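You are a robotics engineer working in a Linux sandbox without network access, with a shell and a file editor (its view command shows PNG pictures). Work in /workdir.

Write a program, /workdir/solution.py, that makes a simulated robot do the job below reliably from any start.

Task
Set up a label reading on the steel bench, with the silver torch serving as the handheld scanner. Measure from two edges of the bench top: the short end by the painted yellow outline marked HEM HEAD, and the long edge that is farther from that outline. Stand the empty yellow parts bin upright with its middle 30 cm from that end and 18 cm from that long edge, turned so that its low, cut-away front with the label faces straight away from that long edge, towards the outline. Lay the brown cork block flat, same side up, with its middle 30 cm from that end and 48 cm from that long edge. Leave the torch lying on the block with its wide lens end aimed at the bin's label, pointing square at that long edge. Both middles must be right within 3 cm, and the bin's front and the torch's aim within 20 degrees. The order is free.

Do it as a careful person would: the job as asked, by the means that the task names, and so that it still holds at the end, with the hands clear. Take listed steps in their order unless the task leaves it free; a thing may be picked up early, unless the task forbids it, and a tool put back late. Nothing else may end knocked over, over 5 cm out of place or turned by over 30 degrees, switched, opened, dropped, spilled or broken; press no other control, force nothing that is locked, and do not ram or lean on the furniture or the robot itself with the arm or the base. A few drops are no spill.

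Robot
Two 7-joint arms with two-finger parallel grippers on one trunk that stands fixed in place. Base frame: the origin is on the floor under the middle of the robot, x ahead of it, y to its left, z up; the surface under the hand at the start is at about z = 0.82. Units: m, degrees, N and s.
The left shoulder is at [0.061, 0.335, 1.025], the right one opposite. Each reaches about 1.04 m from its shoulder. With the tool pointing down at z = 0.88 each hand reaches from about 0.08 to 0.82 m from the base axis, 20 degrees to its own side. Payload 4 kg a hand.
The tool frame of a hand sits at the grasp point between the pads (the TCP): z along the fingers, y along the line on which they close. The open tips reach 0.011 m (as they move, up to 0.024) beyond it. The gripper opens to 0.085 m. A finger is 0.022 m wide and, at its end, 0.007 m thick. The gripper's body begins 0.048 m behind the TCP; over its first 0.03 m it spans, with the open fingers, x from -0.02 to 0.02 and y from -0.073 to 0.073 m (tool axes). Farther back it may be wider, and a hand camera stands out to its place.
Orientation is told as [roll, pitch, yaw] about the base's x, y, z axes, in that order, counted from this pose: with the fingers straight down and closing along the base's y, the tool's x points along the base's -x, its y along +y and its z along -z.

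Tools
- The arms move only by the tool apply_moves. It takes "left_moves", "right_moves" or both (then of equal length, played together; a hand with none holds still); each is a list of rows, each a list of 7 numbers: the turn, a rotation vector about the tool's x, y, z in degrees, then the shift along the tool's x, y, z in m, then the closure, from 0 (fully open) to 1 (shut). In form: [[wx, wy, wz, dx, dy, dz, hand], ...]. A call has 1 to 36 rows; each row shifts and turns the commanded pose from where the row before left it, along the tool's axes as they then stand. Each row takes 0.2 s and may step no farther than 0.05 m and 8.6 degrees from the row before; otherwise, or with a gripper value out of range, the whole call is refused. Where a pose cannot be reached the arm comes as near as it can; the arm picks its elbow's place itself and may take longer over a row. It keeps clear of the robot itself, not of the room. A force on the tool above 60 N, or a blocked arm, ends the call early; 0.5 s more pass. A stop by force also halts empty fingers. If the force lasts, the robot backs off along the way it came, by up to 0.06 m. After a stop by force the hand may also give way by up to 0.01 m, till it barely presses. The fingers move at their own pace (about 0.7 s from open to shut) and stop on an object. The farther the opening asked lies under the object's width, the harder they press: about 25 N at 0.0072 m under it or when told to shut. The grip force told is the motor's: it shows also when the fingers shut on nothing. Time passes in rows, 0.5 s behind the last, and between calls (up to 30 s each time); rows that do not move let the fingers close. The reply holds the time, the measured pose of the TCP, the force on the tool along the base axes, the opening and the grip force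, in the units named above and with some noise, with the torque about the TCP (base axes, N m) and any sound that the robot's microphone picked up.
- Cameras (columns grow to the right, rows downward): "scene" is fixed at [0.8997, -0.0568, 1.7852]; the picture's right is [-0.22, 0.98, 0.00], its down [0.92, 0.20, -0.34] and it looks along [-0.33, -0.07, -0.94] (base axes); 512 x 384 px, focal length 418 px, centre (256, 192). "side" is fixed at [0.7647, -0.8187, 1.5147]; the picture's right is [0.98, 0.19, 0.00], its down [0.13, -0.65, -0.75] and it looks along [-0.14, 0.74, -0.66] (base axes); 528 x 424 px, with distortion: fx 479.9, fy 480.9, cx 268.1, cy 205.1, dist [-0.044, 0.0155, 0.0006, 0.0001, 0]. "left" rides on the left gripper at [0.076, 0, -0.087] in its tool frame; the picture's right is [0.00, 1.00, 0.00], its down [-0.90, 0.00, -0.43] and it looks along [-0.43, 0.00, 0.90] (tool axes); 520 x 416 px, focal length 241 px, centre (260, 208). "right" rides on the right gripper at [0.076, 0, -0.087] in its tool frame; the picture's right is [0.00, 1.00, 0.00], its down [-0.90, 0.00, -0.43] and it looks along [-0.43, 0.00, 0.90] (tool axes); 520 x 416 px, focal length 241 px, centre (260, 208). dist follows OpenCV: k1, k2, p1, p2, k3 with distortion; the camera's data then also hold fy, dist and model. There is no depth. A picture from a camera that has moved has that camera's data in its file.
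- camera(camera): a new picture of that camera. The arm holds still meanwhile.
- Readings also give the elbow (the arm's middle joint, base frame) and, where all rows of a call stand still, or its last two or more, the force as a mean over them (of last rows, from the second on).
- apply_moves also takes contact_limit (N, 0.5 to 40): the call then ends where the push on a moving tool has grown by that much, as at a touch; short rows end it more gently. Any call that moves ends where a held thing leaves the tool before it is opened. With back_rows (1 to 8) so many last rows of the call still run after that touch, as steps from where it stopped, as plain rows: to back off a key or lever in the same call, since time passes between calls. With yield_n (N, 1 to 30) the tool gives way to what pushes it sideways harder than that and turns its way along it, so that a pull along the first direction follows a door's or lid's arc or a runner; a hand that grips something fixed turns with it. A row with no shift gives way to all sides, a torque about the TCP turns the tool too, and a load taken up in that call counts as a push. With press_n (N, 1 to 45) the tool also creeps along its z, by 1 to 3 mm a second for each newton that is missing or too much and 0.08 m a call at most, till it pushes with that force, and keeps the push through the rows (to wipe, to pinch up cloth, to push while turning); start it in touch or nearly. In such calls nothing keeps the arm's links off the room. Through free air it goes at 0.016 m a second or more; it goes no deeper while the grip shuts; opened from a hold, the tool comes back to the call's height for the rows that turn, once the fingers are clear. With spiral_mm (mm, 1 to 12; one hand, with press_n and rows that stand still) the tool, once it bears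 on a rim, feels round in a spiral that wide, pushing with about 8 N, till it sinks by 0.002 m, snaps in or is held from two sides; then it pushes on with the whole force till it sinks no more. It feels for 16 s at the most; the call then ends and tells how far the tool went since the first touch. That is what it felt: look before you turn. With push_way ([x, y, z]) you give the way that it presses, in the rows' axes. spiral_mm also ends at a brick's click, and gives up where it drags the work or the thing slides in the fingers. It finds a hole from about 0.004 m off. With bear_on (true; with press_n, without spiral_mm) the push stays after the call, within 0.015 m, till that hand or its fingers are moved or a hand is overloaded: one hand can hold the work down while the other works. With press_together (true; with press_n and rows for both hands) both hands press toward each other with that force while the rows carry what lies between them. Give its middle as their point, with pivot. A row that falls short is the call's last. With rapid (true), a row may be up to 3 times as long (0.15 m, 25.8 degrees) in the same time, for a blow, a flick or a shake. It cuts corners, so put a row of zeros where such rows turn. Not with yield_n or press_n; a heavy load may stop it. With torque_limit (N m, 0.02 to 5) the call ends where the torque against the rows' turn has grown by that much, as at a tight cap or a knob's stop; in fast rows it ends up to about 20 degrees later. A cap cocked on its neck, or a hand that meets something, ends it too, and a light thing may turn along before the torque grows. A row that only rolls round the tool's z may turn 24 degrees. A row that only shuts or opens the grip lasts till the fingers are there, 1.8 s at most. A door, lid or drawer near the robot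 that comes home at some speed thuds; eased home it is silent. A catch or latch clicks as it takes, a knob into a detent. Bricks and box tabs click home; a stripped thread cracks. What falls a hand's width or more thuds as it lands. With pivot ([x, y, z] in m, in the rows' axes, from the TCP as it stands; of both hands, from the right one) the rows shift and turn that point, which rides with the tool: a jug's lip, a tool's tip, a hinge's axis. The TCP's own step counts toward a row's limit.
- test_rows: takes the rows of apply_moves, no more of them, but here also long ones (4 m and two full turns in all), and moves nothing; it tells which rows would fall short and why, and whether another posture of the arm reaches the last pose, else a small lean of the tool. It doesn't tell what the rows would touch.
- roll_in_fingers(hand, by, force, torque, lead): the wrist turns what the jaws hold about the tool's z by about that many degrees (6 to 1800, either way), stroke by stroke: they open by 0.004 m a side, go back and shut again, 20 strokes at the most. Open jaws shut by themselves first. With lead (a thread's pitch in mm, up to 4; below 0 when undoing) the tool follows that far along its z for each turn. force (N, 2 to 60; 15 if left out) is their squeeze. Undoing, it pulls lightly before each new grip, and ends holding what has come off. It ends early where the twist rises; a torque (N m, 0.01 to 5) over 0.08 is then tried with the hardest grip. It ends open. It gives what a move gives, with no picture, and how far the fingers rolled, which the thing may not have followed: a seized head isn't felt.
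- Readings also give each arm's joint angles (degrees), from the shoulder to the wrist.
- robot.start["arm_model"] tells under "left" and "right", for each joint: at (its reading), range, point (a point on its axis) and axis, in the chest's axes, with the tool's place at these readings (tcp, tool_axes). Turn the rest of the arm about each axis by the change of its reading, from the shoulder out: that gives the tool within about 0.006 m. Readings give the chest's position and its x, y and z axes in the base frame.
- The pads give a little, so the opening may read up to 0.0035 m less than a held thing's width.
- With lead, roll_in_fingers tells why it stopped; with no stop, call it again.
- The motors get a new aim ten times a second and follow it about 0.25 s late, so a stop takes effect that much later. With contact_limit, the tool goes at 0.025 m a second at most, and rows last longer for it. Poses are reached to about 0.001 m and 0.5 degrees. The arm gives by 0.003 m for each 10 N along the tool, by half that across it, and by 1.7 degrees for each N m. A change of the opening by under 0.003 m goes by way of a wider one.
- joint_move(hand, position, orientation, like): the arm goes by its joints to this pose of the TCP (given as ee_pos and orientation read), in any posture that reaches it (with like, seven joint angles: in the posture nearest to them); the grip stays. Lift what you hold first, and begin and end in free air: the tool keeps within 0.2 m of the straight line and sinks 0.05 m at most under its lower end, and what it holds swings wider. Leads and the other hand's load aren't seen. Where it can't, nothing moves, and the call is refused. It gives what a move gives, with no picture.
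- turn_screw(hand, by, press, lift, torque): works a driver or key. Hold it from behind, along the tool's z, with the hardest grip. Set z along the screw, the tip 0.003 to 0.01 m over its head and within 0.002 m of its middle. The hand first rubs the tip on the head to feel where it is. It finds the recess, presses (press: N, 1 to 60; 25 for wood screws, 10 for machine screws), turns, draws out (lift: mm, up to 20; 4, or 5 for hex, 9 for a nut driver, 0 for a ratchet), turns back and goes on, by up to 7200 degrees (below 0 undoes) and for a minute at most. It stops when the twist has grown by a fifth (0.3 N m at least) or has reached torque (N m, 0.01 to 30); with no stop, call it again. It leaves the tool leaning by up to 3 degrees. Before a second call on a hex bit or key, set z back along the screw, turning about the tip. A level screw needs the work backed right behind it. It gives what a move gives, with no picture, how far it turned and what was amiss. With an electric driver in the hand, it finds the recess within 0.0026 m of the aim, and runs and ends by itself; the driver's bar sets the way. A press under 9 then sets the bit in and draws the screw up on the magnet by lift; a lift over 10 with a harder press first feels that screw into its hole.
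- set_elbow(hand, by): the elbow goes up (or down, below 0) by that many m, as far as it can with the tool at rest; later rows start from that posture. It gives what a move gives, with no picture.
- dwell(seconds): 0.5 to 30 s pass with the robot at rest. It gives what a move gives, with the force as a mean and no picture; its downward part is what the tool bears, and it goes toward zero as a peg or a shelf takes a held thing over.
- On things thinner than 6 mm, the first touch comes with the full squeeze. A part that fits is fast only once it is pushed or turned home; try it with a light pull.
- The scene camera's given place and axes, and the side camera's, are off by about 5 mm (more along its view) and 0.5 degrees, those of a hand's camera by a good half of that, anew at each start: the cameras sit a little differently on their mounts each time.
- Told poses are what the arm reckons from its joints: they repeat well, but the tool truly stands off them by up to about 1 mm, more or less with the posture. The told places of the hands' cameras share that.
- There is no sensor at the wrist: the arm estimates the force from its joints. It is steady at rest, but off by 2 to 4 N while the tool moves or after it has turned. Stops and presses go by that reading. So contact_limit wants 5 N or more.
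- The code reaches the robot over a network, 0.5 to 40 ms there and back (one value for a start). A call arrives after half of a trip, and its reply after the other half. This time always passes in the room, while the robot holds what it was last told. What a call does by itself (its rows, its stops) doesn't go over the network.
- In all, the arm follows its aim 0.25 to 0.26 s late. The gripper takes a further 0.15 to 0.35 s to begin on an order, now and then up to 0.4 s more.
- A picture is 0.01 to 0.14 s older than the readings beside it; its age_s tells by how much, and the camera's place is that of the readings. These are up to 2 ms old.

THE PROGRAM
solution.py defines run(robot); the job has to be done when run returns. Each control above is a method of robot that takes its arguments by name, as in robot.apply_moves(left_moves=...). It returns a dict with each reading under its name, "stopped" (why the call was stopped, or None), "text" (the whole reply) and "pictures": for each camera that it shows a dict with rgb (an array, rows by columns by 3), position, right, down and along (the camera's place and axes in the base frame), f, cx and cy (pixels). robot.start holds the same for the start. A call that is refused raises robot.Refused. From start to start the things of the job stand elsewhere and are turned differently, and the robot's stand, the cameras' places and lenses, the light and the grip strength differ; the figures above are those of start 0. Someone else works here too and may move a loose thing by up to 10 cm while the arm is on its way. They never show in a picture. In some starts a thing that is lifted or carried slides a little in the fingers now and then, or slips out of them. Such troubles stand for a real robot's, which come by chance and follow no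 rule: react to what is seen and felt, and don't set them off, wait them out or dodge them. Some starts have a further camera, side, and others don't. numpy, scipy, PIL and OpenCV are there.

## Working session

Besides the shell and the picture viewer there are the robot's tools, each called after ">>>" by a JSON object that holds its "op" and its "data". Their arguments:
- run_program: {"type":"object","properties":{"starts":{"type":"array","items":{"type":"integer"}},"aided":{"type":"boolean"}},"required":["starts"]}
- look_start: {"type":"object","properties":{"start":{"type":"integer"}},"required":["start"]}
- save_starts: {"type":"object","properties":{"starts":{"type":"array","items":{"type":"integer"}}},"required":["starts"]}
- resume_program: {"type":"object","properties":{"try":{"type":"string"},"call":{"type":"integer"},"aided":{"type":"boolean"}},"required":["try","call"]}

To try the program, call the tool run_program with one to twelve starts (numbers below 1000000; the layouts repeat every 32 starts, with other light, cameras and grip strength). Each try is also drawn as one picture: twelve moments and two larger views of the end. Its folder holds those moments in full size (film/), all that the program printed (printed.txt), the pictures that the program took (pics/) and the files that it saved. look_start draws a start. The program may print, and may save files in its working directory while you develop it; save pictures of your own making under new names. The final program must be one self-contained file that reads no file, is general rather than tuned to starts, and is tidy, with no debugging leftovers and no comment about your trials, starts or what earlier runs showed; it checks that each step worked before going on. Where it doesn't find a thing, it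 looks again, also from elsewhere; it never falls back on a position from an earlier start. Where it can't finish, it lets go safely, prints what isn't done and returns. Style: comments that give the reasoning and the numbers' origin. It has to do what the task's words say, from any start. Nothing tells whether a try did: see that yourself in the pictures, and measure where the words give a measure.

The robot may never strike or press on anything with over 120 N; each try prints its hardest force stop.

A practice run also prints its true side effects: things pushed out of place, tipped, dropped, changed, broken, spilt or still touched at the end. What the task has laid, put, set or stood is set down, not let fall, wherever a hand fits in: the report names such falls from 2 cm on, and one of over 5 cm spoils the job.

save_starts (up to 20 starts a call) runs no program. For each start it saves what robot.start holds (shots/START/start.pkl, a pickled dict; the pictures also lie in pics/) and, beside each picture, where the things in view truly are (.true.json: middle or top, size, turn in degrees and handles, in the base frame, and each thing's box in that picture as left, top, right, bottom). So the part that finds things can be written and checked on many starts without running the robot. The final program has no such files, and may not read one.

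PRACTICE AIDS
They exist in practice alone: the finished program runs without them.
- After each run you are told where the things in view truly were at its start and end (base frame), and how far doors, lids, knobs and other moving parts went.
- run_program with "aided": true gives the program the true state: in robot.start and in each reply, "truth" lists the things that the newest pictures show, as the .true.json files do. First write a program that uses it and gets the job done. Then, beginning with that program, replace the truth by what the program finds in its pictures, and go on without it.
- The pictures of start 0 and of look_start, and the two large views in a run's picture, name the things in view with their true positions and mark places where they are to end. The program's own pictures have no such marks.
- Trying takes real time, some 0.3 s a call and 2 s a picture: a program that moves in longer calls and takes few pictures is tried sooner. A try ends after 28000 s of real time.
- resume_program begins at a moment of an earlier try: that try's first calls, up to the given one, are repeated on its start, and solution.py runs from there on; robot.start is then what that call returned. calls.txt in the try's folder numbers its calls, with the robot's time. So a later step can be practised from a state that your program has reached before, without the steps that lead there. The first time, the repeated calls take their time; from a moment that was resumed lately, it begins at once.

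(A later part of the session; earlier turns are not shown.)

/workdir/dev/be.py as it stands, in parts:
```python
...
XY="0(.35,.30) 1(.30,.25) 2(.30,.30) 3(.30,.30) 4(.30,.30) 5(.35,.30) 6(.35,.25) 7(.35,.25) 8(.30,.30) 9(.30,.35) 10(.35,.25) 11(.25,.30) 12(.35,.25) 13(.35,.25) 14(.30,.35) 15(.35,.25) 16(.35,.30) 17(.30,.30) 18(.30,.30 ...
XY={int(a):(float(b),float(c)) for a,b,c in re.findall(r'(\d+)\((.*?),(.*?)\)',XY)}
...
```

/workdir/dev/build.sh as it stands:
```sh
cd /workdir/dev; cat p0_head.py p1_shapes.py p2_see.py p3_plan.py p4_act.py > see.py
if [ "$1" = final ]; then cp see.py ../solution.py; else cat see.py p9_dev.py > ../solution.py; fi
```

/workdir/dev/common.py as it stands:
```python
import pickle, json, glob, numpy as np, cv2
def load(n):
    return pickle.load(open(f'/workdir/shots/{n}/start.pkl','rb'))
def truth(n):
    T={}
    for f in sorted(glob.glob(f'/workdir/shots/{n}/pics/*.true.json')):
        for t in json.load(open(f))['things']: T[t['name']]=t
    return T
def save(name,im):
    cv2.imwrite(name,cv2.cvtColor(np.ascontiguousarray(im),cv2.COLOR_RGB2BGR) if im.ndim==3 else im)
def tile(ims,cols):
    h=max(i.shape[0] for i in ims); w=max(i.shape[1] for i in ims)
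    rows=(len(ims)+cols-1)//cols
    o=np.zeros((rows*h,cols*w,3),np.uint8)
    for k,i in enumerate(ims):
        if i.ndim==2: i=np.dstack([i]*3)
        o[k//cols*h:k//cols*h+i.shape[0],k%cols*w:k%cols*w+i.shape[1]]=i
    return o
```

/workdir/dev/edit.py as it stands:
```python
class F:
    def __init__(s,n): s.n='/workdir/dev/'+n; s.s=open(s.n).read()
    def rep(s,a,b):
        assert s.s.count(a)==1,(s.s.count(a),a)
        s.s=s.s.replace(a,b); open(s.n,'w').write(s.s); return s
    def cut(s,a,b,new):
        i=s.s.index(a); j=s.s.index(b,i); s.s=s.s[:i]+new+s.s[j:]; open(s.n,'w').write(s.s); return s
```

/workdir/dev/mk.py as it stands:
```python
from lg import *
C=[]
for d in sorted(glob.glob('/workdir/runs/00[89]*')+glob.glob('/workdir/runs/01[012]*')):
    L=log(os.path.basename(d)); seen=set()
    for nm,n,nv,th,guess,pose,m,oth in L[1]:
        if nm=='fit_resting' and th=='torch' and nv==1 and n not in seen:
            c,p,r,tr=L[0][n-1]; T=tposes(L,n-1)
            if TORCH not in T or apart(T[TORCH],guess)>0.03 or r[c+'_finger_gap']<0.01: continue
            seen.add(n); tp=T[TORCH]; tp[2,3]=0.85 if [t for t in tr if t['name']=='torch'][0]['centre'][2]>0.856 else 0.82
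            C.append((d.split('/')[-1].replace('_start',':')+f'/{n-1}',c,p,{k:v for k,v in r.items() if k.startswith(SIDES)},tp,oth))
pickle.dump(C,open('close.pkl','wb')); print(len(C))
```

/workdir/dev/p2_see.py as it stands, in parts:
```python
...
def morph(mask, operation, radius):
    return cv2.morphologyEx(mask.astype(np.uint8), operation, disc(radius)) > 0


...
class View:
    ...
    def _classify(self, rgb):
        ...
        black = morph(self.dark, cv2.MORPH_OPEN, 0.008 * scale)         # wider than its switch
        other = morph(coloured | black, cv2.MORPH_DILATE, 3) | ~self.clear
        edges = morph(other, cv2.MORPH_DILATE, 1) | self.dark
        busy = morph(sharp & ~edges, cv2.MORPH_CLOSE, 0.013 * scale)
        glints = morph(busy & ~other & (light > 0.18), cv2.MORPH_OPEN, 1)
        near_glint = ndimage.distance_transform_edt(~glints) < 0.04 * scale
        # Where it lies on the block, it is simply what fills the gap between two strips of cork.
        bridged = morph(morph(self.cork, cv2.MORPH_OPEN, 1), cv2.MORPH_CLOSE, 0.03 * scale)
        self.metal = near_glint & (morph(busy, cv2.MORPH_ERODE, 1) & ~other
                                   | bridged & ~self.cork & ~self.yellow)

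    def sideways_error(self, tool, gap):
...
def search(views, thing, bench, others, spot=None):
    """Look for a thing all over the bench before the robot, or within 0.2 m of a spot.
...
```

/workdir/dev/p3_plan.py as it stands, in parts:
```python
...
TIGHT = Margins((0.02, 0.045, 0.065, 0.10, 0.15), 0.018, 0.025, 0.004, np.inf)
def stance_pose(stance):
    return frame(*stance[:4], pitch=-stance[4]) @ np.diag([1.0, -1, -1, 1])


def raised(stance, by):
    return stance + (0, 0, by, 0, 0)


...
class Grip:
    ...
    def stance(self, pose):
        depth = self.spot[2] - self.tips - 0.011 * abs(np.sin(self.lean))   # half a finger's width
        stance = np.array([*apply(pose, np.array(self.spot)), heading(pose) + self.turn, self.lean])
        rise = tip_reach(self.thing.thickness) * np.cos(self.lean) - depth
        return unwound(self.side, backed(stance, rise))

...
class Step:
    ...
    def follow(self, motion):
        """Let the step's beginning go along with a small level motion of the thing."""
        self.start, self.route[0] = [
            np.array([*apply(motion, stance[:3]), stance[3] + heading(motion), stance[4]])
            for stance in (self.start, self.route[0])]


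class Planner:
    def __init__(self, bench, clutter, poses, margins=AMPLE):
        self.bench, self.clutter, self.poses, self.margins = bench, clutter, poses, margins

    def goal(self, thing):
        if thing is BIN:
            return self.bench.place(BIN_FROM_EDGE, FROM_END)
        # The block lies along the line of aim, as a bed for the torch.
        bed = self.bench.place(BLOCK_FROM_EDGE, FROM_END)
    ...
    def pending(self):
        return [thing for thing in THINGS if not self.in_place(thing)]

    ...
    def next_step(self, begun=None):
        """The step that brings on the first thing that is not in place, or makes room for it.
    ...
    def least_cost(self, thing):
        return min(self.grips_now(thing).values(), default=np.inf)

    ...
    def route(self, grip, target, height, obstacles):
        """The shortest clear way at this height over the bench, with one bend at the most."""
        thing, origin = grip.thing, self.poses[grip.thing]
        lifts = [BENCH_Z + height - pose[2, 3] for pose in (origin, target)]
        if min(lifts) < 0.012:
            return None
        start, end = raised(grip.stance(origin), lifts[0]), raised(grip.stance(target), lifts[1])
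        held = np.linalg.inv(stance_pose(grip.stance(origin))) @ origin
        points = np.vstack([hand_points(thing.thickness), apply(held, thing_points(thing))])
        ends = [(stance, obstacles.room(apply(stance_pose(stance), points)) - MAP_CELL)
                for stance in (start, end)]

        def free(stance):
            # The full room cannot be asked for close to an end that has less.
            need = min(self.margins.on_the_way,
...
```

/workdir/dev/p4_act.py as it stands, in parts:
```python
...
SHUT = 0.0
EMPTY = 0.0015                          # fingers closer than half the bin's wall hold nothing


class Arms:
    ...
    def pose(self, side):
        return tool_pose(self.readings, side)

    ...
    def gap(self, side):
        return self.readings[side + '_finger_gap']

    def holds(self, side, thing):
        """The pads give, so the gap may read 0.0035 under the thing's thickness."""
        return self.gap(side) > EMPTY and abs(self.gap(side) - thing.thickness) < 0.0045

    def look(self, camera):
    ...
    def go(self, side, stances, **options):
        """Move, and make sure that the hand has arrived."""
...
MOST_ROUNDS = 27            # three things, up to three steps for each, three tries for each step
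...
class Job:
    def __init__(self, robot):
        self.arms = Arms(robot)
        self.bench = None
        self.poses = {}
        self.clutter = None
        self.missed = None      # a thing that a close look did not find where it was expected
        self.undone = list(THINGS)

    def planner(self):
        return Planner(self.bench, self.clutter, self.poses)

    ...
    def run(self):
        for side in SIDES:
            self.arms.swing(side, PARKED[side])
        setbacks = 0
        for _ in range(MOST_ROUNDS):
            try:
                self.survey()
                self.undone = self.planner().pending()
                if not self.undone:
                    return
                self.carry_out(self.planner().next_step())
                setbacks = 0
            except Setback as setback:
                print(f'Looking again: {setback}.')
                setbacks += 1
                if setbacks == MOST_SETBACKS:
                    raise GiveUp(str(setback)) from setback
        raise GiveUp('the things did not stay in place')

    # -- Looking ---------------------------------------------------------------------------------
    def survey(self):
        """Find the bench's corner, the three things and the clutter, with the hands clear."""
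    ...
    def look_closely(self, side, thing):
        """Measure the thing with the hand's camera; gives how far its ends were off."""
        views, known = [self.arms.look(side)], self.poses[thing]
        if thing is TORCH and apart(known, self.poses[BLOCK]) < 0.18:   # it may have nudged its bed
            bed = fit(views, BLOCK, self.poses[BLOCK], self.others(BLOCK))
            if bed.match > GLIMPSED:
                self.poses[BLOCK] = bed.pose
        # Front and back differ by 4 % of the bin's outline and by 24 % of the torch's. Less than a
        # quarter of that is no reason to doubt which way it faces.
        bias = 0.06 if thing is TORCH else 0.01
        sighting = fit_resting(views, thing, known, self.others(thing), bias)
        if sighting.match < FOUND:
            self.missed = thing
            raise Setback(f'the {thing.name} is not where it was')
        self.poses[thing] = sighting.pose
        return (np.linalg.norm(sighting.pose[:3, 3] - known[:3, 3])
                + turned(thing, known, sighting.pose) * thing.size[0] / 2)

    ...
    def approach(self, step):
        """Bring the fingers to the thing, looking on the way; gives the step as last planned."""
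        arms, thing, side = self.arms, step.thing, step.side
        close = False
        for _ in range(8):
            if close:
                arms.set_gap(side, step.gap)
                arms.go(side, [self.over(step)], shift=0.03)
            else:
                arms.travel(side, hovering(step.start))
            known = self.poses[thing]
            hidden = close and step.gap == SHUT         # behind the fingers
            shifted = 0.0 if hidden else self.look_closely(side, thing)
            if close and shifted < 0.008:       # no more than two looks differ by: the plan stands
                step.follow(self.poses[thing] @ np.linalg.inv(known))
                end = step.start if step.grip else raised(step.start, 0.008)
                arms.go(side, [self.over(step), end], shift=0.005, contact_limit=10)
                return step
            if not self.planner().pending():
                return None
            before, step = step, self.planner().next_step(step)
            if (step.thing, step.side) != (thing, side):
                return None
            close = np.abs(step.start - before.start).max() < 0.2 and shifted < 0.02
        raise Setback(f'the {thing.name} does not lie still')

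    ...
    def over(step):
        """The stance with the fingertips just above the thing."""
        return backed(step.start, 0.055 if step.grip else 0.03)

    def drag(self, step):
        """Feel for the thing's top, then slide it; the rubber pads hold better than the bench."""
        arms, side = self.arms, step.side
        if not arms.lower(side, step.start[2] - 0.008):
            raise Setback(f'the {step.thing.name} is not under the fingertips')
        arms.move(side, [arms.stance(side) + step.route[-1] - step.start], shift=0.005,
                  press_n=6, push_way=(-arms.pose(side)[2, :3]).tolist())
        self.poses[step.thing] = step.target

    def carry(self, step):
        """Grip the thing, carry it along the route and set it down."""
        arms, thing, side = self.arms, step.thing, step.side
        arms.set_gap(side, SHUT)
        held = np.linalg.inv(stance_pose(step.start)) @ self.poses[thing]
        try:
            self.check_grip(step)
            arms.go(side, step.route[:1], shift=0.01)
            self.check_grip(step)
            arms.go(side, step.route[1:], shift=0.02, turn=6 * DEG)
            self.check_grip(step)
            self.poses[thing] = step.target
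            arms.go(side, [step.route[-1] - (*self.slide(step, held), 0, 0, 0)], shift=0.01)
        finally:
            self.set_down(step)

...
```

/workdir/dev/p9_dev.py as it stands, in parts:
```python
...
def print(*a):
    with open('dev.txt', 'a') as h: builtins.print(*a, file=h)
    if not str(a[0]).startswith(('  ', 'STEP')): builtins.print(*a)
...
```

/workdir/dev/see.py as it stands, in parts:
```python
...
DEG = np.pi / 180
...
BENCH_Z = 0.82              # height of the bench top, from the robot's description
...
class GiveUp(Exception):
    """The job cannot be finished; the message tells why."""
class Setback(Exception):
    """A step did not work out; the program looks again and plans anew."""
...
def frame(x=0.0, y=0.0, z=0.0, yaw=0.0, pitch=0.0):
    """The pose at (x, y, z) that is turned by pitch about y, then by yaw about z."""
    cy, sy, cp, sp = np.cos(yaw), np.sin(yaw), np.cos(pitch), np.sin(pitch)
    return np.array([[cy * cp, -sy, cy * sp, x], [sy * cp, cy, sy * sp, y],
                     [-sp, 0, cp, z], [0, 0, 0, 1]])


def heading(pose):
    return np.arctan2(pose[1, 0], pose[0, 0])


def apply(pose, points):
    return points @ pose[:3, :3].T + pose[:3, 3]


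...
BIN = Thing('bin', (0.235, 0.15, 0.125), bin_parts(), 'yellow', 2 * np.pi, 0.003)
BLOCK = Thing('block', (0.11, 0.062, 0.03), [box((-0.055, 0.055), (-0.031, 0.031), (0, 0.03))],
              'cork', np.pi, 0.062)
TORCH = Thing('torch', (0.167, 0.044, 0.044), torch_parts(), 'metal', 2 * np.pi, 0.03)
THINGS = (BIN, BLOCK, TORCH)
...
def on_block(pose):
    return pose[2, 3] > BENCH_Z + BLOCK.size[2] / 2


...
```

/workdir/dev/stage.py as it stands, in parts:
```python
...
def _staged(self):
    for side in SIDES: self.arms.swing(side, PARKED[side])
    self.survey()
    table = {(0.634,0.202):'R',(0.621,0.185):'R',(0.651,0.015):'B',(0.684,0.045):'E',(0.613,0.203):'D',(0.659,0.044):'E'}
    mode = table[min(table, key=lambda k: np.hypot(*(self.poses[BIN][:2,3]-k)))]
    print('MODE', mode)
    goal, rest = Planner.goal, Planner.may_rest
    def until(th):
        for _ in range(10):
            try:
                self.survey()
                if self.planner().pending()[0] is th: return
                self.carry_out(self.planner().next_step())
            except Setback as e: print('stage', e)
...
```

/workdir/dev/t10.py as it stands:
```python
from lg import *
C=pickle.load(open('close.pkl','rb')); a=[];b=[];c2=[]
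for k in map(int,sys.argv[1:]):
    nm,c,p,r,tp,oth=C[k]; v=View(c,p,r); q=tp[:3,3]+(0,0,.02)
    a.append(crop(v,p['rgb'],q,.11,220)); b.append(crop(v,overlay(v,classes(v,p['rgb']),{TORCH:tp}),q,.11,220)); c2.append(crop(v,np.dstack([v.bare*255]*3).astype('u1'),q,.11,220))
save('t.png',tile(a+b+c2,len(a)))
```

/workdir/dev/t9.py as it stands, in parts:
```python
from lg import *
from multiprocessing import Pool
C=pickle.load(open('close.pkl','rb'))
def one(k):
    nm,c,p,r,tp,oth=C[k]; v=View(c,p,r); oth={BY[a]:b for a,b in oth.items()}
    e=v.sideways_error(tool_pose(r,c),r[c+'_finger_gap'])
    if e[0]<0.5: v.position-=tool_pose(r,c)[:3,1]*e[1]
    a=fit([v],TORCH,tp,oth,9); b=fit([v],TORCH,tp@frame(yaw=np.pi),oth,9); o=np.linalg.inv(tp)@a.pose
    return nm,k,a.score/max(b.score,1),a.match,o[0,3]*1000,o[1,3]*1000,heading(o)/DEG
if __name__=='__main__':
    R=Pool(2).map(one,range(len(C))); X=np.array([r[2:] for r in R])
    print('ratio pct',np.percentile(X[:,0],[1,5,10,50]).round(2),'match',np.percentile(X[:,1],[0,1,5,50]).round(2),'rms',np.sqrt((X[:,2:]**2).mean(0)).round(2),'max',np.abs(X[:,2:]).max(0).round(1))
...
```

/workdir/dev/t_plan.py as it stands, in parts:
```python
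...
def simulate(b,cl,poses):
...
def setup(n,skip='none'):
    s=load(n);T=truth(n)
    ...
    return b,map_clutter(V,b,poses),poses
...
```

```bash
cd /workdir/dev; export OMP_NUM_THREADS=1 OPENBLAS_NUM_THREADS=1; mkdir -p bak; cp p[0-4]*.py bak/
cat > e.py <<'EOF'
from edit import F
f=F('p4_act.py')
f.rep("""        self.undone = list(THINGS)
""","""        self.head_felt = False  # the fingers have told which end of the torch is which
        self.undone = list(THINGS)
""")
f.rep("""        for _ in range(MOST_ROUNDS):
            try:
                self.survey()
                self.undone = self.planner().pending()
                if not self.undone:
                    return
""","""        for rounds in itertools.count():
            try:
                self.survey()
                self.undone = self.planner().pending()
                if not self.undone:
                    return
                if rounds >= MOST_ROUNDS:
                    raise GiveUp('the things did not stay in place')
""")
f.rep("""                    raise GiveUp(str(setback)) from setback
        raise GiveUp('the things did not stay in place')
""","""                    raise GiveUp(str(setback)) from setback
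""")
f.rep("""        bias = 0.06 if thing is TORCH else 0.01
""","""        bias = 0.01 if thing is not TORCH else 1.0 if self.head_felt else 0.06
""")
f.rep("""            self.missed = thing
            raise Setback(f'the {thing.name} is not where it was')
""","""            self.missed, self.head_felt = thing, False
            raise Setback(f'the {thing.name} is not where it was')
""")
f.rep("""        held = np.linalg.inv(stance_pose(step.start)) @ self.poses[thing]
        try:
""","""        held = np.linalg.inv(stance_pose(step.start)) @ self.poses[thing]
        self.head_felt = thing is TORCH and arms.gap(side) > TORCH.thickness + GAP_PLAY
        if self.head_felt:
            self.poses[TORCH] = self.poses[TORCH] @ frame(yaw=np.pi)
        try:
""")
f.rep('''        """The pads give, so the gap may read 0.0035 under the thing's thickness."""
        return self.gap(side) > EMPTY and abs(self.gap(side) - thing.thickness) < 0.0045
''','''        return self.gap(side) > EMPTY and abs(self.gap(side) - thing.thickness) <= GAP_PLAY
''')
f.rep("""hold nothing
""","""hold nothing
GAP_PLAY = 0.0045                       # the pads give by up to 0.0035, and the reading is noisy
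""")
f.cut("            if close and shifted < 0.008:","        raise Setback(f'the {thing.name} does not lie still')","""            before = step.start
            step.follow(self.poses[thing] @ np.linalg.inv(known))
            if close and shifted < 0.008:       # no more than two looks differ by: the plan stands
                end = step.start if step.grip else raised(step.start, 0.008)
                arms.go(side, [self.over(step), end], shift=0.005, contact_limit=10)
                return step
            if not self.planner().pending():
                return None
            if step.grip or shifted > 0.012:    # a drag is not given up for a grip that just fits
                step = self.planner().next_step(step)
            if (step.thing, step.side) != (thing, side):
                return None
            close = np.abs(step.start - before).max() < 0.2 and shifted < 0.02
""")
f.rep("step.start[2] - 0.008):","step.start[2] - 0.012):")
f=F('p3_plan.py')
f.rep("""        lifts = [BENCH_Z + height - pose[2, 3] for pose in (origin, target)]
        if min(lifts) < 0.012:
            return None
""","""        lifts = BENCH_Z + height - np.array([origin[2, 3], target[2, 3]])
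        if min(lifts) < 0.012:
            return None
        if on_block(origin):    # one end may be down on the bench, and must clear the block too
            lifts += 0.02
""")
EOF
python3 e.py; sh build.sh; cat t_plan.py; cat > t14.py <<'EOF'
from t_plan import *
b,cl,poses=setup(19); poses=dict(poses); P=Planner(b,cl,poses); poses[BIN]=P.goal(BIN)
poses[BLOCK]=frame(.801,.092,.82,-19*DEG); poses[TORCH]=frame(.768,.030,.82,170*DEG)
print(simulate(b,cl,poses))
P=Planner(b,cl,poses,TIGHT); print(P.least_cost(BLOCK),P.least_cost(TORCH),P.drag(TORCH,TORCH),P.drag(BLOCK,TORCH),P.drag(TORCH,BLOCK),P.drag(BLOCK,BLOCK))
EOF
python3 t14.py
```

```text
from t_see import *
np.set_printoptions(precision=2,suppress=True,linewidth=200)
def desc(st):
    t=st.target
    if not st.grip: return f'DRAW {st.thing.name} {st.side[0]} lean{st.start[4]/DEG:.0f} {(st.route[1]-st.route[0])[:2]}'
    return f'{st.thing.name}:{st.side[0]} l{st.grip.lean/DEG:.0f} y{st.start[3]/DEG:.0f}>{st.route[-1][3]/DEG:.0f} h{st.route[0][2]-st.start[2]:.3f} g{st.gap:.3f}'
def simulate(b,cl,poses):
    out=[]
    for k in range(12):
        P=Planner(b,cl,poses)
        if not P.pending(): return out,True
        try: st=P.next_step()
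        except Setback as e: out.append('FAIL '+str(e)); break
        out.append(desc(st)+('' if apart(st.target,P.goal(st.thing))<1e-3 or not st.grip else f' ASIDE{st.target[:2,3]}'))
        poses={**poses,st.thing:st.target}
    return out,False
def setup(n,skip='none'):
    s=load(n);T=truth(n)
    V=[View(c,p,s) for c,p in s['pictures'].items() if c!=skip]; b=Bench(V)
    poses={th:tpose(th,T[NAMES[th]]) for th in THINGS}
    return b,map_clutter(V,b,poses),poses
def mapim(cl,poses): return cv2.applyColorMap(np.clip(Obstacles(cl,poses.items()).heights*1400,0,255).astype(np.uint8),cv2.COLORMAP_TURBO)[...,::-1]
if __name__=='__main__':
  ims=[]
  for n in map(int,sys.argv[2:]):
    b,cl,poses=setup(n,sys.argv[1]); ims.append(mapim(cl,poses)); t=time.time()
    out,ok=simulate(b,cl,poses)
    print(n,f'{time.time()-t:.1f}s',' | '.join(out),flush=True)
  save('t.png',tile(ims[:12],4))
(['DRAW torch l lean21 [-0.04  0.01]', 'torch:r l25 y-10>-0 h0.020 g0.045 ASIDE[ 0.76 -0.08]', 'block:l l18 y-19>0 h0.020 g0.085', 'torch:l l31 y0>-0 h0.045 g0.060'], True)
inf inf Step(thing=Thing(name='torch', size=(0.167, 0.044, 0.044), parts=[array([[-0.08,  0.01,  0.01],
       [-0.08,  0.01,  0.02],
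       [-0.08,  0.01,  0.03],
       [-0.08,  0.  ,  0.03],
       [-0.08, -0.01,  0.03],
       [-0.08, -0.01,  0.02],
       [-0.08, -0.01,  0.01],
       [-0.08, -0.01,  0.01],
       [-0.08, -0.01,  0.  ],
       [-0.08, -0.  ,  0.  ],
       [-0.08,  0.01,  0.  ],
       [-0.08,  0.01,  0.01],
       [ 0.02,  0.01,  0.02],
       [ 0.02,  0.01,  0.03],
       [ 0.02,  0.01,  0.03],
       [ 0.02,  0.  ,  0.03],
       [ 0.02, -0.01,  0.03],
       [ 0.02, -0.01,  0.03],
       [ 0.02, -0.01,  0.02],
       [ 0.02, -0.01,  0.01],
       [ 0.02, -0.01,  0.01],
       [ 0.02, -0.  ,  0.01],
       [ 0.02,  0.01,  0.01],
       [ 0.02,  0.01,  0.01]]), array([[ 0.02,  0.01,  0.02],
       [ 0.02,  0.01,  0.03],
       [ 0.02,  0.01,  0.03],
       [ 0.02,  0.  ,  0.03],
       [ 0.02, -0.01,  0.03],
       [ 0.02, -0.01,  0.03],
       [ 0.02, -0.01,  0.02],
       [ 0.02, -0.01,  0.01],
       [ 0.02, -0.01,  0.01],
       [ 0.02, -0.  ,  0.01],
       [ 0.02,  0.01,  0.01],
       [ 0.02,  0.01,  0.01],
       [ 0.04,  0.02,  0.02],
       [ 0.04,  0.02,  0.03],
       [ 0.04,  0.01,  0.04],
       [ 0.04,  0.  ,  0.04],
       [ 0.04, -0.01,  0.04],
       [ 0.04, -0.02,  0.03],
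       [ 0.04, -0.02,  0.02],
       [ 0.04, -0.02,  0.01],
       [ 0.04, -0.01,  0.  ],
       [ 0.04, -0.  ,  0.  ],
       [ 0.04,  0.01,  0.  ],
       [ 0.04,  0.02,  0.01]]), array([[ 0.04,  0.02,  0.02],
       [ 0.04,  0.02,  0.03],
       [ 0.04,  0.01,  0.04],
       [ 0.04,  0.  ,  0.04],
       [ 0.04, -0.01,  0.04],
       [ 0.04, -0.02,  0.03],
       [ 0.04, -0.02,  0.02],
       [ 0.04, -0.02,  0.01],
       [ 0.04, -0.01,  0.  ],
       [ 0.04, -0.  ,  0.  ],
       [ 0.04,  0.01,  0.  ],
       [ 0.04,  0.02,  0.01],
       [ 0.08,  0.02,  0.02],
       [ 0.08,  0.02,  0.03],
       [ 0.08,  0.01,  0.04],
       [ 0.08,  0.  ,  0.04],
       [ 0.08, -0.01,  0.04],
       [ 0.08, -0.02,  0.03],
       [ 0.08, -0.02,  0.02],
       [ 0.08, -0.02,  0.01],
       [ 0.08, -0.01,  0.  ],
       [ 0.08, -0.  ,  0.  ],
       [ 0.08,  0.01,  0.  ],
       [ 0.08,  0.02,  0.01]])], surface='metal', symmetry=6.283185307179586, thickness=0.03), side='left', gap=0, start=array([ 0.81,  0.02,  0.88, -0.39,  0.37]), route=[array([ 0.81,  0.02,  0.88, -0.39,  0.37]), array([ 0.77,  0.03,  0.88, -0.39,  0.37])], target=array([[-0.98, -0.17,  0.  ,  0.73],
       [ 0.17, -0.98,  0.  ,  0.04],
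       [ 0.  ,  0.  ,  1.  ,  0.82],
       [ 0.  ,  0.  ,  0.  ,  1.  ]]), grip=None) Step(thing=Thing(name='block', size=(0.11, 0.062, 0.03), parts=[array([[-0.06, -0.03,  0.  ],
       [-0.06, -0.03,  0.03],
       [-0.06,  0.03,  0.  ],
       [-0.06,  0.03,  0.03],
       [ 0.06, -0.03,  0.  ],
       [ 0.06, -0.03,  0.03],
       [ 0.06,  0.03,  0.  ],
       [ 0.06,  0.03,  0.03]])], surface='cork', symmetry=3.141592653589793, thickness=0.062), side='left', gap=0.03, start=array([ 0.8 ,  0.09,  0.88, -0.31,  0.37]), route=[array([ 0.8 ,  0.09,  0.88, -0.31,  0.37]), array([ 0.83,  0.1 ,  0.88, -0.31,  0.37])], target=array([[ 0.95,  0.33,  0.  ,  0.83],
       [-0.33,  0.95,  0.  ,  0.1 ],
       [ 0.  ,  0.  ,  1.  ,  0.82],
       [ 0.  ,  0.  ,  0.  ,  1.  ]]), grip=None) None Step(thing=Thing(name='block', size=(0.11, 0.062, 0.03), parts=[array([[-0.06, -0.03,  0.  ],
       [-0.06, -0.03,  0.03],
       [-0.06,  0.03,  0.  ],
       [-0.06,  0.03,  0.03],
       [ 0.06, -0.03,  0.  ],
       [ 0.06, -0.03,  0.03],
       [ 0.06,  0.03,  0.  ],
       [ 0.06,  0.03,  0.03]])], surface='cork', symmetry=3.141592653589793, thickness=0.062), side='left', gap=0.03, start=array([ 0.8 ,  0.09,  0.88, -0.31,  0.37]), route=[array([ 0.8 ,  0.09,  0.88, -0.31,  0.37]), array([ 0.83,  0.12,  0.88, -0.31,  0.37])], target=array([[ 0.95,  0.33,  0.  ,  0.83],
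       [-0.33,  0.95,  0.  ,  0.12],
       [ 0.  ,  0.  ,  1.  ,  0.82],
       [ 0.  ,  0.  ,  0.  ,  1.  ]]), grip=None)
```

```bash
cd /workdir/dev; export OMP_NUM_THREADS=1 OPENBLAS_NUM_THREADS=1
cat > e.py <<'EOF'
from edit import F
f=F('p3_plan.py')
f.cut('''        """Let the step's beginning go''','class Planner:','''        """Let the step's beginning, or all of a drag, go along with a level motion of the thing."""
        def moved(stance):
            return np.array([*apply(motion, stance[:3]), stance[3] + heading(motion), stance[4]])

        count = 1 if self.grip else len(self.route)
        self.start = moved(self.start)
        self.route[:count] = map(moved, self.route[:count])


''')
EOF
python3 e.py; sh build.sh; sed -i "s/01\[012\]/01[0123]/" mk.py; python3 mk.py; time python3 t9.py
```

```text
376
ratio pct [0.9  1.03 1.08 1.27] match [0.   0.6  0.7  0.89] rms [2.76 2.12 1.64] max [9.  8.  6.2]
013:55/34#332 0.00 m0.00; 013:19/67#315 0.88 m0.60; 013:19/61#313 0.88 m0.65; 013:19/55#311 0.89 m0.60; 013:19/79#319 0.91 m0.63; 013:19/73#317 0.91 m0.65; 013:19/53#309 0.92 m0.57; 013:19/96#324 0.93 m0.61;
real	0m30.413s
user	0m54.695s
sys	0m4.593s
```

```bash
cd /workdir/dev; export OMP_NUM_THREADS=1 OPENBLAS_NUM_THREADS=1; python3 t10.py 332 315 316 309 324
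```

```text
(no output)
```

View /workdir/dev/t.png

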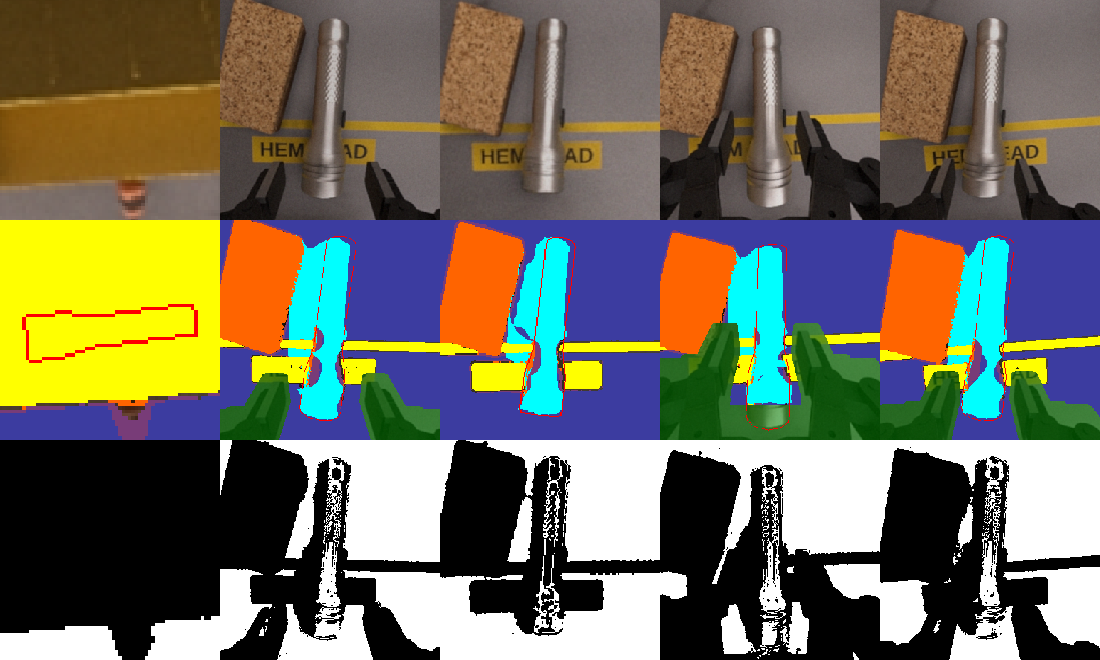

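```bash
cd /workdir/dev; export OMP_NUM_THREADS=1 OPENBLAS_NUM_THREADS=1; cp p2_see.py /tmp/p2.py
try() { cp /tmp/p2.py p2_see.py; python3 -c "
from edit import F
f=F('p2_see.py')
$1"; sh build.sh; echo "-- $2"; python3 t9.py; }
try "f.rep('morph(morph(self.cork, cv2.MORPH_OPEN, 1), cv2','morph(morph(self.cork, cv2.MORPH_OPEN, 0.003 * scale), cv2')" open3
try "f.rep('| bridged & ~self.cork & ~self.yellow)','| bridged & ~self.cork & ~self.yellow) & ~morph(grey & ~sharp & (light < 0.05), cv2.MORPH_OPEN, 0.005 * scale)')" smooth5
try "f.rep('| bridged & ~self.cork & ~self.yellow)','| bridged & False)')" nobridge
cp /tmp/p2.py p2_see.py; sh build.sh
```

```text
-- open3
ratio pct [0.93 1.02 1.07 1.27] match [0.   0.7  0.74 0.89] rms [2.79 2.08 1.68] max [9.  8.  6.2]
013:55/34#332 0.00 m0.00; 013:19/53#309 0.91 m0.60; 013:19/67#315 0.92 m0.70; 013:19/55#311 0.93 m0.74; 013:19/61#313 0.93 m0.78; 013:19/73#317 0.94 m0.72; 013:19/60#312 0.97 m0.76; 013:19/79#319 0.97 m0.75;
-- smooth5
ratio pct [1.03 1.11 1.15 1.27] match [0.   0.74 0.78 0.89] rms [2.78 2.04 1.63] max [9.  8.  6.2]
013:55/34#332 0.00 m0.00; 013:19/108#328 1.01 m0.76; 013:19/95#323 1.01 m0.77; 013:19/102#326 1.02 m0.78; 010:59/31#177 1.03 m0.80; 013:19/90#322 1.04 m0.78; 013:19/85#321 1.05 m0.80; 013:19/46#306 1.06 m0.84;
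-- nobridge
ratio pct [0.82 0.91 0.97 1.27] match [0.   0.57 0.6  0.89] rms [2.94 2.34 1.98] max [16.   8.   6.9]
013:55/34#332 0.00 m0.00; 008:20/41#20 0.73 m0.54; 008:6/61#63 0.77 m0.57; 009:8/25#126 0.81 m0.57; 010:54/24#150 0.82 m0.57; 009:21/22#108 0.85 m0.59; 009:26/46#117 0.86 m0.59; 008:13/50#11 0.86 m0.58;
```

```bash
cd /workdir/dev; export OMP_NUM_THREADS=1 OPENBLAS_NUM_THREADS=1; cat t_see.py
try() { cp /tmp/p2.py p2_see.py; python3 -c "
from edit import F
f=F('p2_see.py')
$1"; sh build.sh; echo "-- $2"; python3 t9.py; }
for v in "0.05 0.004" "0.05 0.003" "0.1 0.004" "9 0.005"; do set -- $v
try "f.rep('| bridged & ~self.cork & ~self.yellow)','| bridged & ~self.cork & ~self.yellow) & ~morph(grey & ~sharp & (light < $1), cv2.MORPH_OPEN, $2 * scale)')" "smooth $v"; done
cp /tmp/p2.py p2_see.py; sh build.sh
```

```text
import sys,time
from common import *
from see import *
cv2.setNumThreads(1)
NAMES={BIN:'parts bin',BLOCK:'sanding block',TORCH:'torch'}
def tpose(th,t): return frame(t['centre'][0],t['centre'][1],t['foot_top_z'][0],(t['yaw']-(90 if th is BIN else 0))*DEG)
def classes(v,rgb):
    o=(rgb*0.5).astype(np.uint8)
    for m,c in ((v.steel,(60,60,160)),(v.floor,(120,60,120)),(v.yellow,(255,255,0)),(v.cork,(255,100,0)),(v.metal,(0,255,255))): o[m]=c
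    o[~v.clear]=rgb[~v.clear]//2+np.array([0,70,0],np.uint8)
    return o
def overlay(v,rgb,poses):
    o=rgb.copy()
    for th,p in poses.items():
        cs,_=cv2.findContours(v.outline(th,p).astype(np.uint8),cv2.RETR_LIST,cv2.CHAIN_APPROX_NONE); cv2.drawContours(o,cs,-1,(255,0,0),1)
    return o
if __name__=='__main__':
  for n in map(int,sys.argv[2:]):
    s=load(n);T=truth(n); t=time.time()
    V=[View(c,p,s) for c,p in s['pictures'].items() if c!=sys.argv[1]]
    t1=time.time(); b=Bench(V); t2=time.time()
    out=f'{n:3d} bench {b.corner[0,3]:.3f} {b.corner[1,3]:.3f} {heading(b.corner)/DEG:4.1f}'
    poses={}
    for th in THINGS:
        g=search(V,th,b,poses); poses[th]=g.pose; tp=tpose(th,T[NAMES[th]])
        d=(g.pose-tp)[:2,3]*1000; a=wrap((heading(g.pose)-heading(tp))*2*np.pi/th.symmetry)*th.symmetry/2/np.pi/DEG
        out+=f' | {th.name} {d[0]:4.0f} {d[1]:4.0f} {a:4.0f} m{g.match:.2f}'
    print(out,f'| t {t1-t:.1f} {t2-t1:.1f} {time.time()-t2:.1f}',flush=True)
  save('t.png',tile([classes(v,s['pictures'][v.name]['rgb']) for v in V[:3]]+[overlay(v,s['pictures'][v.name]['rgb'],poses) for v in V[:3]],3))
-- smooth 0.05 0.004
ratio pct [1.06 1.14 1.16 1.27] match [0.   0.74 0.77 0.88] rms [2.82 2.04 1.66] max [9.  8.  6.2]
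013:55/34#332 0.00 m0.00; 013:19/108#328 1.02 m0.76; 010:59/31#177 1.03 m0.80; 013:19/102#326 1.06 m0.78; 011:19/48#197 1.07 m0.81; 013:19/46#306 1.07 m0.84; 013:19/95#323 1.08 m0.78; 013:19/90#322 1.08 m0.79;
-- smooth 0.05 0.003
ratio pct [1.08 1.15 1.17 1.27] match [0.   0.72 0.76 0.87] rms [2.84 2.05 1.65] max [9.  8.  6.2]
013:55/34#332 0.00 m0.00; 010:59/31#177 1.03 m0.80; 013:19/108#328 1.06 m0.78; 011:19/48#197 1.07 m0.80; 013:19/46#306 1.09 m0.86; 013:19/102#326 1.09 m0.79; 013:19/84#320 1.10 m0.78; 013:19/95#323 1.10 m0.79;
-- smooth 0.1 0.004
ratio pct [1.06 1.14 1.16 1.27] match [0.   0.74 0.77 0.88] rms [2.82 2.04 1.66] max [9.  8.  6.2]
013:55/34#332 0.00 m0.00; 013:19/108#328 1.02 m0.76; 010:59/31#177 1.03 m0.80; 013:19/102#326 1.06 m0.78; 011:19/48#197 1.07 m0.81; 013:19/46#306 1.07 m0.84; 013:19/95#323 1.08 m0.78; 013:19/90#322 1.08 m0.79;
-- smooth 9 0.005
ratio pct [1.03 1.11 1.15 1.27] match [0.   0.67 0.73 0.87] rms [2.8  2.04 1.64] max [9.  8.  6.2]
013:55/34#332 0.00 m0.00; 013:19/95#323 1.01 m0.77; 013:19/108#328 1.02 m0.69; 010:59/31#177 1.03 m0.80; 013:19/102#326 1.03 m0.69; 013:19/90#322 1.04 m0.78; 013:19/46#306 1.06 m0.84; 013:19/85#321 1.07 m0.73;
```

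```bash
cd /workdir/dev; export OMP_NUM_THREADS=1 OPENBLAS_NUM_THREADS=1; ls ../shots | sort -n | tr '\n' ' '
S=$(ls ../shots | sort -n)
run() { (python3 t_see.py none $S > /tmp/$1_none.txt & python3 t_see.py side $S > /tmp/$1_side.txt; wait); }
run old
cat > e.py <<'EOF'
from edit import F
f=F('p2_see.py')
f.rep("""        self.metal = near_glint & (morph(busy, cv2.MORPH_ERODE, 1) & ~other
                                   | bridged & ~self.cork & ~self.yellow)
""","""        # Filling in also covers narrow strips of bench beside it, which are told by being dull.
        dull = morph(grey & ~sharp & (light < 0.1), cv2.MORPH_OPEN, max(3, 0.004 * scale))
        self.metal = near_glint & ~dull & (morph(busy, cv2.MORPH_ERODE, 1) & ~other
                                           | bridged & ~self.cork & ~self.yellow)
""")
EOF
python3 e.py; sh build.sh; python3 t9.py; run new
python3 - <<'EOF'
import numpy as np,re
for n in ('old_none','new_none','old_side','new_side'):
    R=np.array([[float(x) for x in re.search(r'torch +(\S+) +(\S+) +(\S+) m(\S+)',l).groups()] for l in open(f'/tmp/{n}.txt')])
    print(n,len(R),'maxerr',np.abs(R[:,:2]).max(),'rev',(np.abs(R[:,2])>90).sum(),'match',np.percentile(R[:,3],[0,5,10,50]).round(2))
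EOF
```

```text
0 1 2 3 4 5 6 7 8 9 10 11 12 13 14 15 16 17 18 19 20 21 22 23 24 25 26 27 28 29 30 31 ratio pct [1.06 1.14 1.16 1.27] match [0.   0.74 0.77 0.88] rms [2.82 2.04 1.65] max [9.  8.  6.2]
013:55/34#332 0.00 m0.00; 013:19/108#328 1.02 m0.76; 010:59/31#177 1.03 m0.80; 013:19/102#326 1.06 m0.78; 011:19/48#197 1.07 m0.81; 013:19/46#306 1.07 m0.84; 013:19/95#323 1.08 m0.78; 013:19/90#322 1.08 m0.79;
old_none 32 maxerr 9.0 rev 0 match [0.79 0.81 0.83 0.91]
new_none 32 maxerr 9.0 rev 0 match [0.77 0.81 0.81 0.9 ]
old_side 32 maxerr 9.0 rev 0 match [0.78 0.82 0.82 0.92]
new_side 32 maxerr 9.0 rev 0 match [0.76 0.81 0.81 0.91]
```

>>> {"op": "save_starts", "data": {"starts": [5000,5001,5002,5003,5004,5005,5006,5007,5008,5009,5010,5011,5012,5013,5014,5015,5016,5017,5018,5019]}}

```text
shots/5000: start.pkl, pics/000_scene.true.json, pics/000_right.true.json, pics/000_left.true.json, pics/000_side.true.json
shots/5001: start.pkl, pics/000_scene.true.json, pics/000_right.true.json, pics/000_left.true.json, pics/000_side.true.json
shots/5002: start.pkl, pics/000_scene.true.json, pics/000_right.true.json, pics/000_left.true.json, pics/000_side.true.json
shots/5003: start.pkl, pics/000_scene.true.json, pics/000_right.true.json, pics/000_left.true.json, pics/000_side.true.json
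shots/5004: start.pkl, pics/000_scene.true.json, pics/000_right.true.json, pics/000_left.true.json, pics/000_side.true.json
shots/5005: start.pkl, pics/000_scene.true.json, pics/000_right.true.json, pics/000_left.true.json, pics/000_side.true.json
shots/5006: start.pkl, pics/000_scene.true.json, pics/000_right.true.json, pics/000_left.true.json, pics/000_side.true.json
shots/5007: start.pkl, pics/000_scene.true.json, pics/000_right.true.json, pics/000_left.true.json, pics/000_side.true.json
shots/5008: start.pkl, pics/000_scene.true.json, pics/000_right.true.json, pics/000_left.true.json, pics/000_side.true.json
shots/5009: start.pkl, pics/000_scene.true.json, pics/000_right.true.json, pics/000_left.true.json, pics/000_side.true.json
shots/5010: start.pkl, pics/000_scene.true.json, pics/000_right.true.json, pics/000_left.true.json, pics/000_side.true.json
shots/5011: start.pkl, pics/000_scene.true.json, pics/000_right.true.json, pics/000_left.true.json, pics/000_side.true.json
shots/5012: start.pkl, pics/000_scene.true.json, pics/000_right.true.json, pics/000_left.true.json, pics/000_side.true.json
shots/5013: start.pkl, pics/000_scene.true.json, pics/000_right.true.json, pics/000_left.true.json, pics/000_side.true.json
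shots/5014: start.pkl, pics/000_scene.true.json, pics/000_right.true.json, pics/000_left.true.json, pics/000_side.true.json
shots/5015: start.pkl, pics/000_scene.true.json, pics/000_right.true.json, pics/000_left.true.json, pics/000_side.true.json
shots/5016: start.pkl, pics/000_scene.true.json, pics/000_right.true.json, pics/000_left.true.json, pics/000_side.true.json
shots/5017: start.pkl, pics/000_scene.true.json, pics/000_right.true.json, pics/000_left.true.json, pics/000_side.true.json
shots/5018: start.pkl, pics/000_scene.true.json, pics/000_right.true.json, pics/000_left.true.json, pics/000_side.true.json
shots/5019: start.pkl, pics/000_scene.true.json, pics/000_right.true.json, pics/000_left.true.json, pics/000_side.true.json
```

>>> {"op": "save_starts", "data": {"starts": [5020,5021,5022,5023,5024,5025,5026,5027,5028,5029,5030,5031,5032,5033,5034,5035,5036,5037,5038,5039]}}

```text
shots/5020: start.pkl, pics/000_scene.true.json, pics/000_right.true.json, pics/000_left.true.json, pics/000_side.true.json
shots/5021: start.pkl, pics/000_scene.true.json, pics/000_right.true.json, pics/000_left.true.json, pics/000_side.true.json
shots/5022: start.pkl, pics/000_scene.true.json, pics/000_right.true.json, pics/000_left.true.json, pics/000_side.true.json
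shots/5023: start.pkl, pics/000_scene.true.json, pics/000_right.true.json, pics/000_left.true.json, pics/000_side.true.json
shots/5024: start.pkl, pics/000_scene.true.json, pics/000_right.true.json, pics/000_left.true.json, pics/000_side.true.json
shots/5025: start.pkl, pics/000_scene.true.json, pics/000_right.true.json, pics/000_left.true.json, pics/000_side.true.json
shots/5026: start.pkl, pics/000_scene.true.json, pics/000_right.true.json, pics/000_left.true.json, pics/000_side.true.json
shots/5027: start.pkl, pics/000_scene.true.json, pics/000_right.true.json, pics/000_left.true.json, pics/000_side.true.json
shots/5028: start.pkl, pics/000_scene.true.json, pics/000_right.true.json, pics/000_left.true.json, pics/000_side.true.json
shots/5029: start.pkl, pics/000_scene.true.json, pics/000_right.true.json, pics/000_left.true.json, pics/000_side.true.json
shots/5030: start.pkl, pics/000_scene.true.json, pics/000_right.true.json, pics/000_left.true.json, pics/000_side.true.json
shots/5031: start.pkl, pics/000_scene.true.json, pics/000_right.true.json, pics/000_left.true.json, pics/000_side.true.json
shots/5032: start.pkl, pics/000_scene.true.json, pics/000_right.true.json, pics/000_left.true.json, pics/000_side.true.json
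shots/5033: start.pkl, pics/000_scene.true.json, pics/000_right.true.json, pics/000_left.true.json, pics/000_side.true.json
shots/5034: start.pkl, pics/000_scene.true.json, pics/000_right.true.json, pics/000_left.true.json, pics/000_side.true.json
shots/5035: start.pkl, pics/000_scene.true.json, pics/000_right.true.json, pics/000_left.true.json, pics/000_side.true.json
shots/5036: start.pkl, pics/000_scene.true.json, pics/000_right.true.json, pics/000_left.true.json, pics/000_side.true.json
shots/5037: start.pkl, pics/000_scene.true.json, pics/000_right.true.json, pics/000_left.true.json, pics/000_side.true.json
shots/5038: start.pkl, pics/000_scene.true.json, pics/000_right.true.json, pics/000_left.true.json, pics/000_side.true.json
shots/5039: start.pkl, pics/000_scene.true.json, pics/000_right.true.json, pics/000_left.true.json, pics/000_side.true.json
```

>>> {"op": "save_starts", "data": {"starts": [5040,5041,5042,5043,5044,5045,5046,5047,5048,5049,5050,5051,5052,5053,5054,5055,5056,5057,5058,5059]}}

```text
shots/5040: start.pkl, pics/000_scene.true.json, pics/000_right.true.json, pics/000_left.true.json, pics/000_side.true.json
shots/5041: start.pkl, pics/000_scene.true.json, pics/000_right.true.json, pics/000_left.true.json, pics/000_side.true.json
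shots/5042: start.pkl, pics/000_scene.true.json, pics/000_right.true.json, pics/000_left.true.json, pics/000_side.true.json
shots/5043: start.pkl, pics/000_scene.true.json, pics/000_right.true.json, pics/000_left.true.json, pics/000_side.true.json
shots/5044: start.pkl, pics/000_scene.true.json, pics/000_right.true.json, pics/000_left.true.json, pics/000_side.true.json
shots/5045: start.pkl, pics/000_scene.true.json, pics/000_right.true.json, pics/000_left.true.json, pics/000_side.true.json
shots/5046: start.pkl, pics/000_scene.true.json, pics/000_right.true.json, pics/000_left.true.json, pics/000_side.true.json
shots/5047: start.pkl, pics/000_scene.true.json, pics/000_right.true.json, pics/000_left.true.json, pics/000_side.true.json
shots/5048: start.pkl, pics/000_scene.true.json, pics/000_right.true.json, pics/000_left.true.json, pics/000_side.true.json
shots/5049: start.pkl, pics/000_scene.true.json, pics/000_right.true.json, pics/000_left.true.json, pics/000_side.true.json
shots/5050: start.pkl, pics/000_scene.true.json, pics/000_right.true.json, pics/000_left.true.json, pics/000_side.true.json
shots/5051: start.pkl, pics/000_scene.true.json, pics/000_right.true.json, pics/000_left.true.json, pics/000_side.true.json
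shots/5052: start.pkl, pics/000_scene.true.json, pics/000_right.true.json, pics/000_left.true.json, pics/000_side.true.json
shots/5053: start.pkl, pics/000_scene.true.json, pics/000_right.true.json, pics/000_left.true.json, pics/000_side.true.json
shots/5054: start.pkl, pics/000_scene.true.json, pics/000_right.true.json, pics/000_left.true.json, pics/000_side.true.json
shots/5055: start.pkl, pics/000_scene.true.json, pics/000_right.true.json, pics/000_left.true.json, pics/000_side.true.json
shots/5056: start.pkl, pics/000_scene.true.json, pics/000_right.true.json, pics/000_left.true.json, pics/000_side.true.json
shots/5057: start.pkl, pics/000_scene.true.json, pics/000_right.true.json, pics/000_left.true.json, pics/000_side.true.json
shots/5058: start.pkl, pics/000_scene.true.json, pics/000_right.true.json, pics/000_left.true.json, pics/000_side.true.json
shots/5059: start.pkl, pics/000_scene.true.json, pics/000_right.true.json, pics/000_left.true.json, pics/000_side.true.json
```

```bash
cd /workdir/dev; cat be.py st.py
```

```text
import glob,re,sys
XY="0(.35,.30) 1(.30,.25) 2(.30,.30) 3(.30,.30) 4(.30,.30) 5(.35,.30) 6(.35,.25) 7(.35,.25) 8(.30,.30) 9(.30,.35) 10(.35,.25) 11(.25,.30) 12(.35,.25) 13(.35,.25) 14(.30,.35) 15(.35,.25) 16(.35,.30) 17(.30,.30) 18(.30,.30) 19(.30,.35) 20(.35,.35) 21(.25,.35) 22(.30,.30) 23(.30,.30) 24(.25,.30) 25(.30,.30) 26(.35,.25) 27(.30,.30) 28(.35,.25) 29(.35,.30) 30(.30,.30) 31(.25,.35)"
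XY={int(a):(float(b),float(c)) for a,b,c in re.findall(r'(\d+)\((.*?),(.*?)\)',XY)}
if __name__=='__main__':
  for d in sorted(sum([glob.glob('/workdir/runs/'+a) for a in sys.argv[1:]],[])):
    n=int(d.split('start')[1]); m=re.search(r'bench \((\S+) (\S+) \S+ y(\S+)',open(d+'/dev.txt').read())
    print(n,'(%.0f %.0f %s)'%((float(m[1])-XY[n%32][0])*1000,(float(m[2])-XY[n%32][1])*1000,m[3]),end='; ')
from lg import *
import collections
R=collections.defaultdict(list)
for d in sorted(sum([glob.glob('/workdir/runs/'+a) for a in sys.argv[1:]],[])):
    L=log(os.path.basename(d))
    for nm,n,nv,th,guess,pose,m,_ in L[1]:
        T={}
        for e in L[0][:n]: T.update({t['name']:t for t in e[3]})
        t=T.get(NAMES[BY[th]])
        if not t: continue
        e=np.hypot(*(pose[:2,3]-t['centre'][:2])); tp=tpose(BY[th],t); a=turned(BY[th],tp,pose)/DEG
        key=(th,'held' if nm=='fit_held' else 'close' if nv==1 else 'far','true' if e<0.03 else 'false','onblk' if th!='bin' and T['torch']['centre'][2]>0.86 else '')
        R[key].append((m,e*1000,a,d[-11:].replace('_start',':').lstrip('/s'),n-1))
for k,v in sorted(R.items()):
    v.sort(); m=[x[0] for x in v]; w=max(v,key=lambda x:x[1]); wa=max(v,key=lambda x:x[2])
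    print(k,len(v),'med %.2f'%np.median(m),'|',*['%.2f %s/%d'%(x[0],x[3],x[4]) for x in (v[:3] if k[2]=='true' else v[-3:])],'| e%.0f %s/%d a%.0f %s/%d'%(w[1],w[3],w[4],wa[2],wa[3],wa[4]) if k[2]=='true' else '')
```

```bash
cd /workdir/dev; export OMP_NUM_THREADS=1 OPENBLAS_NUM_THREADS=1
cat > far.py <<'EOF'
import numpy as np,re,sys
from be import XY
for n in sys.argv[1:]:
    L=open(f'/tmp/{n}.txt').read().strip().split('\n'); N=np.array([int(l.split()[0]) for l in L])
    B=np.array([[float(x) for x in l.split()[2:5]] for l in L])-np.array([(*XY[k%32],0) for k in N])
    print(n,len(L),'bench max',np.abs(B).max(0).round(3),N[np.abs(B).argmax(0)],'mean',B.mean(0).round(4),'sd',B.std(0).round(4))
    for th in ('bin','block','torch'):
        R=np.array([[float(x) for x in re.search(th+r' +(\S+) +(\S+) +(\S+) m(\S+)',l).groups()] for l in L])
        print('  ',th,'maxerr',np.abs(R[:,:2]).max(),N[np.abs(R[:,:2]).max(1).argmax()],'rev',N[np.abs(R[:,2])>20],'match',np.percentile(R[:,3],[0,5,10,50]).round(2),N[R[:,3].argsort()[:3]])
EOF
S=$(seq 5000 5059)
run() { (python3 t_see.py none $S > /tmp/$1_none.txt & python3 t_see.py side $S > /tmp/$1_side.txt; wait); }
run new; python3 far.py new_none new_side
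```

```text
new_none 60 bench max [0.014 0.021 1.   ] [5009 5044 5007] mean [ 0.0008 -0.003  -0.0333] sd [0.0035 0.0041 0.352 ]
   bin maxerr 12.0 5044 rev [5031] match [0.85 0.86 0.87 0.9 ] [5053 5044 5021]
   block maxerr 8.0 5033 rev [] match [0.69 0.8  0.82 0.86] [5053 5004 5039]
   torch maxerr 7.0 5031 rev [] match [0.74 0.8  0.82 0.9 ] [5053 5023 5049]
new_side 60 bench max [0.014 0.021 1.   ] [5009 5044 5003] mean [ 0.0011 -0.0026 -0.0583] sd [0.0036 0.005  0.3774]
   bin maxerr 12.0 5044 rev [5031] match [0.82 0.86 0.87 0.92] [5055 5051 5021]
   block maxerr 13.0 5053 rev [] match [0.59 0.8  0.83 0.86] [5053 5004 5039]
   torch maxerr 8.0 5031 rev [] match [0.7  0.81 0.82 0.91] [5053 5023 5049]
```

```bash
cd /workdir/dev; python3 - <<'EOF'
from edit import F
F('stage.py').rep("    print('MODE', mode)","    if min(np.hypot(*(self.poses[BIN][:2,3]-k)) for k in table if table[k] in 'BD') > 0.012: mode = 'N'\n    print('MODE', mode)")
EOF
sh build.sh; cat stage.py >> ../solution.py; python3 -c "
from common import *
for n in (8,19,5044,5009,5053,5031): print(n, truth(n)['parts bin']['centre'])"
```

```text
8 [0.651, 0.015, 0.882]
19 [0.613, 0.203, 0.882]
5044 [0.67, 0.103, 0.882]
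5009 [0.657, 0.153, 0.882]
5053 [0.741, 0.083, 0.882]
5031 [0.71, 0.11, 0.882]
```

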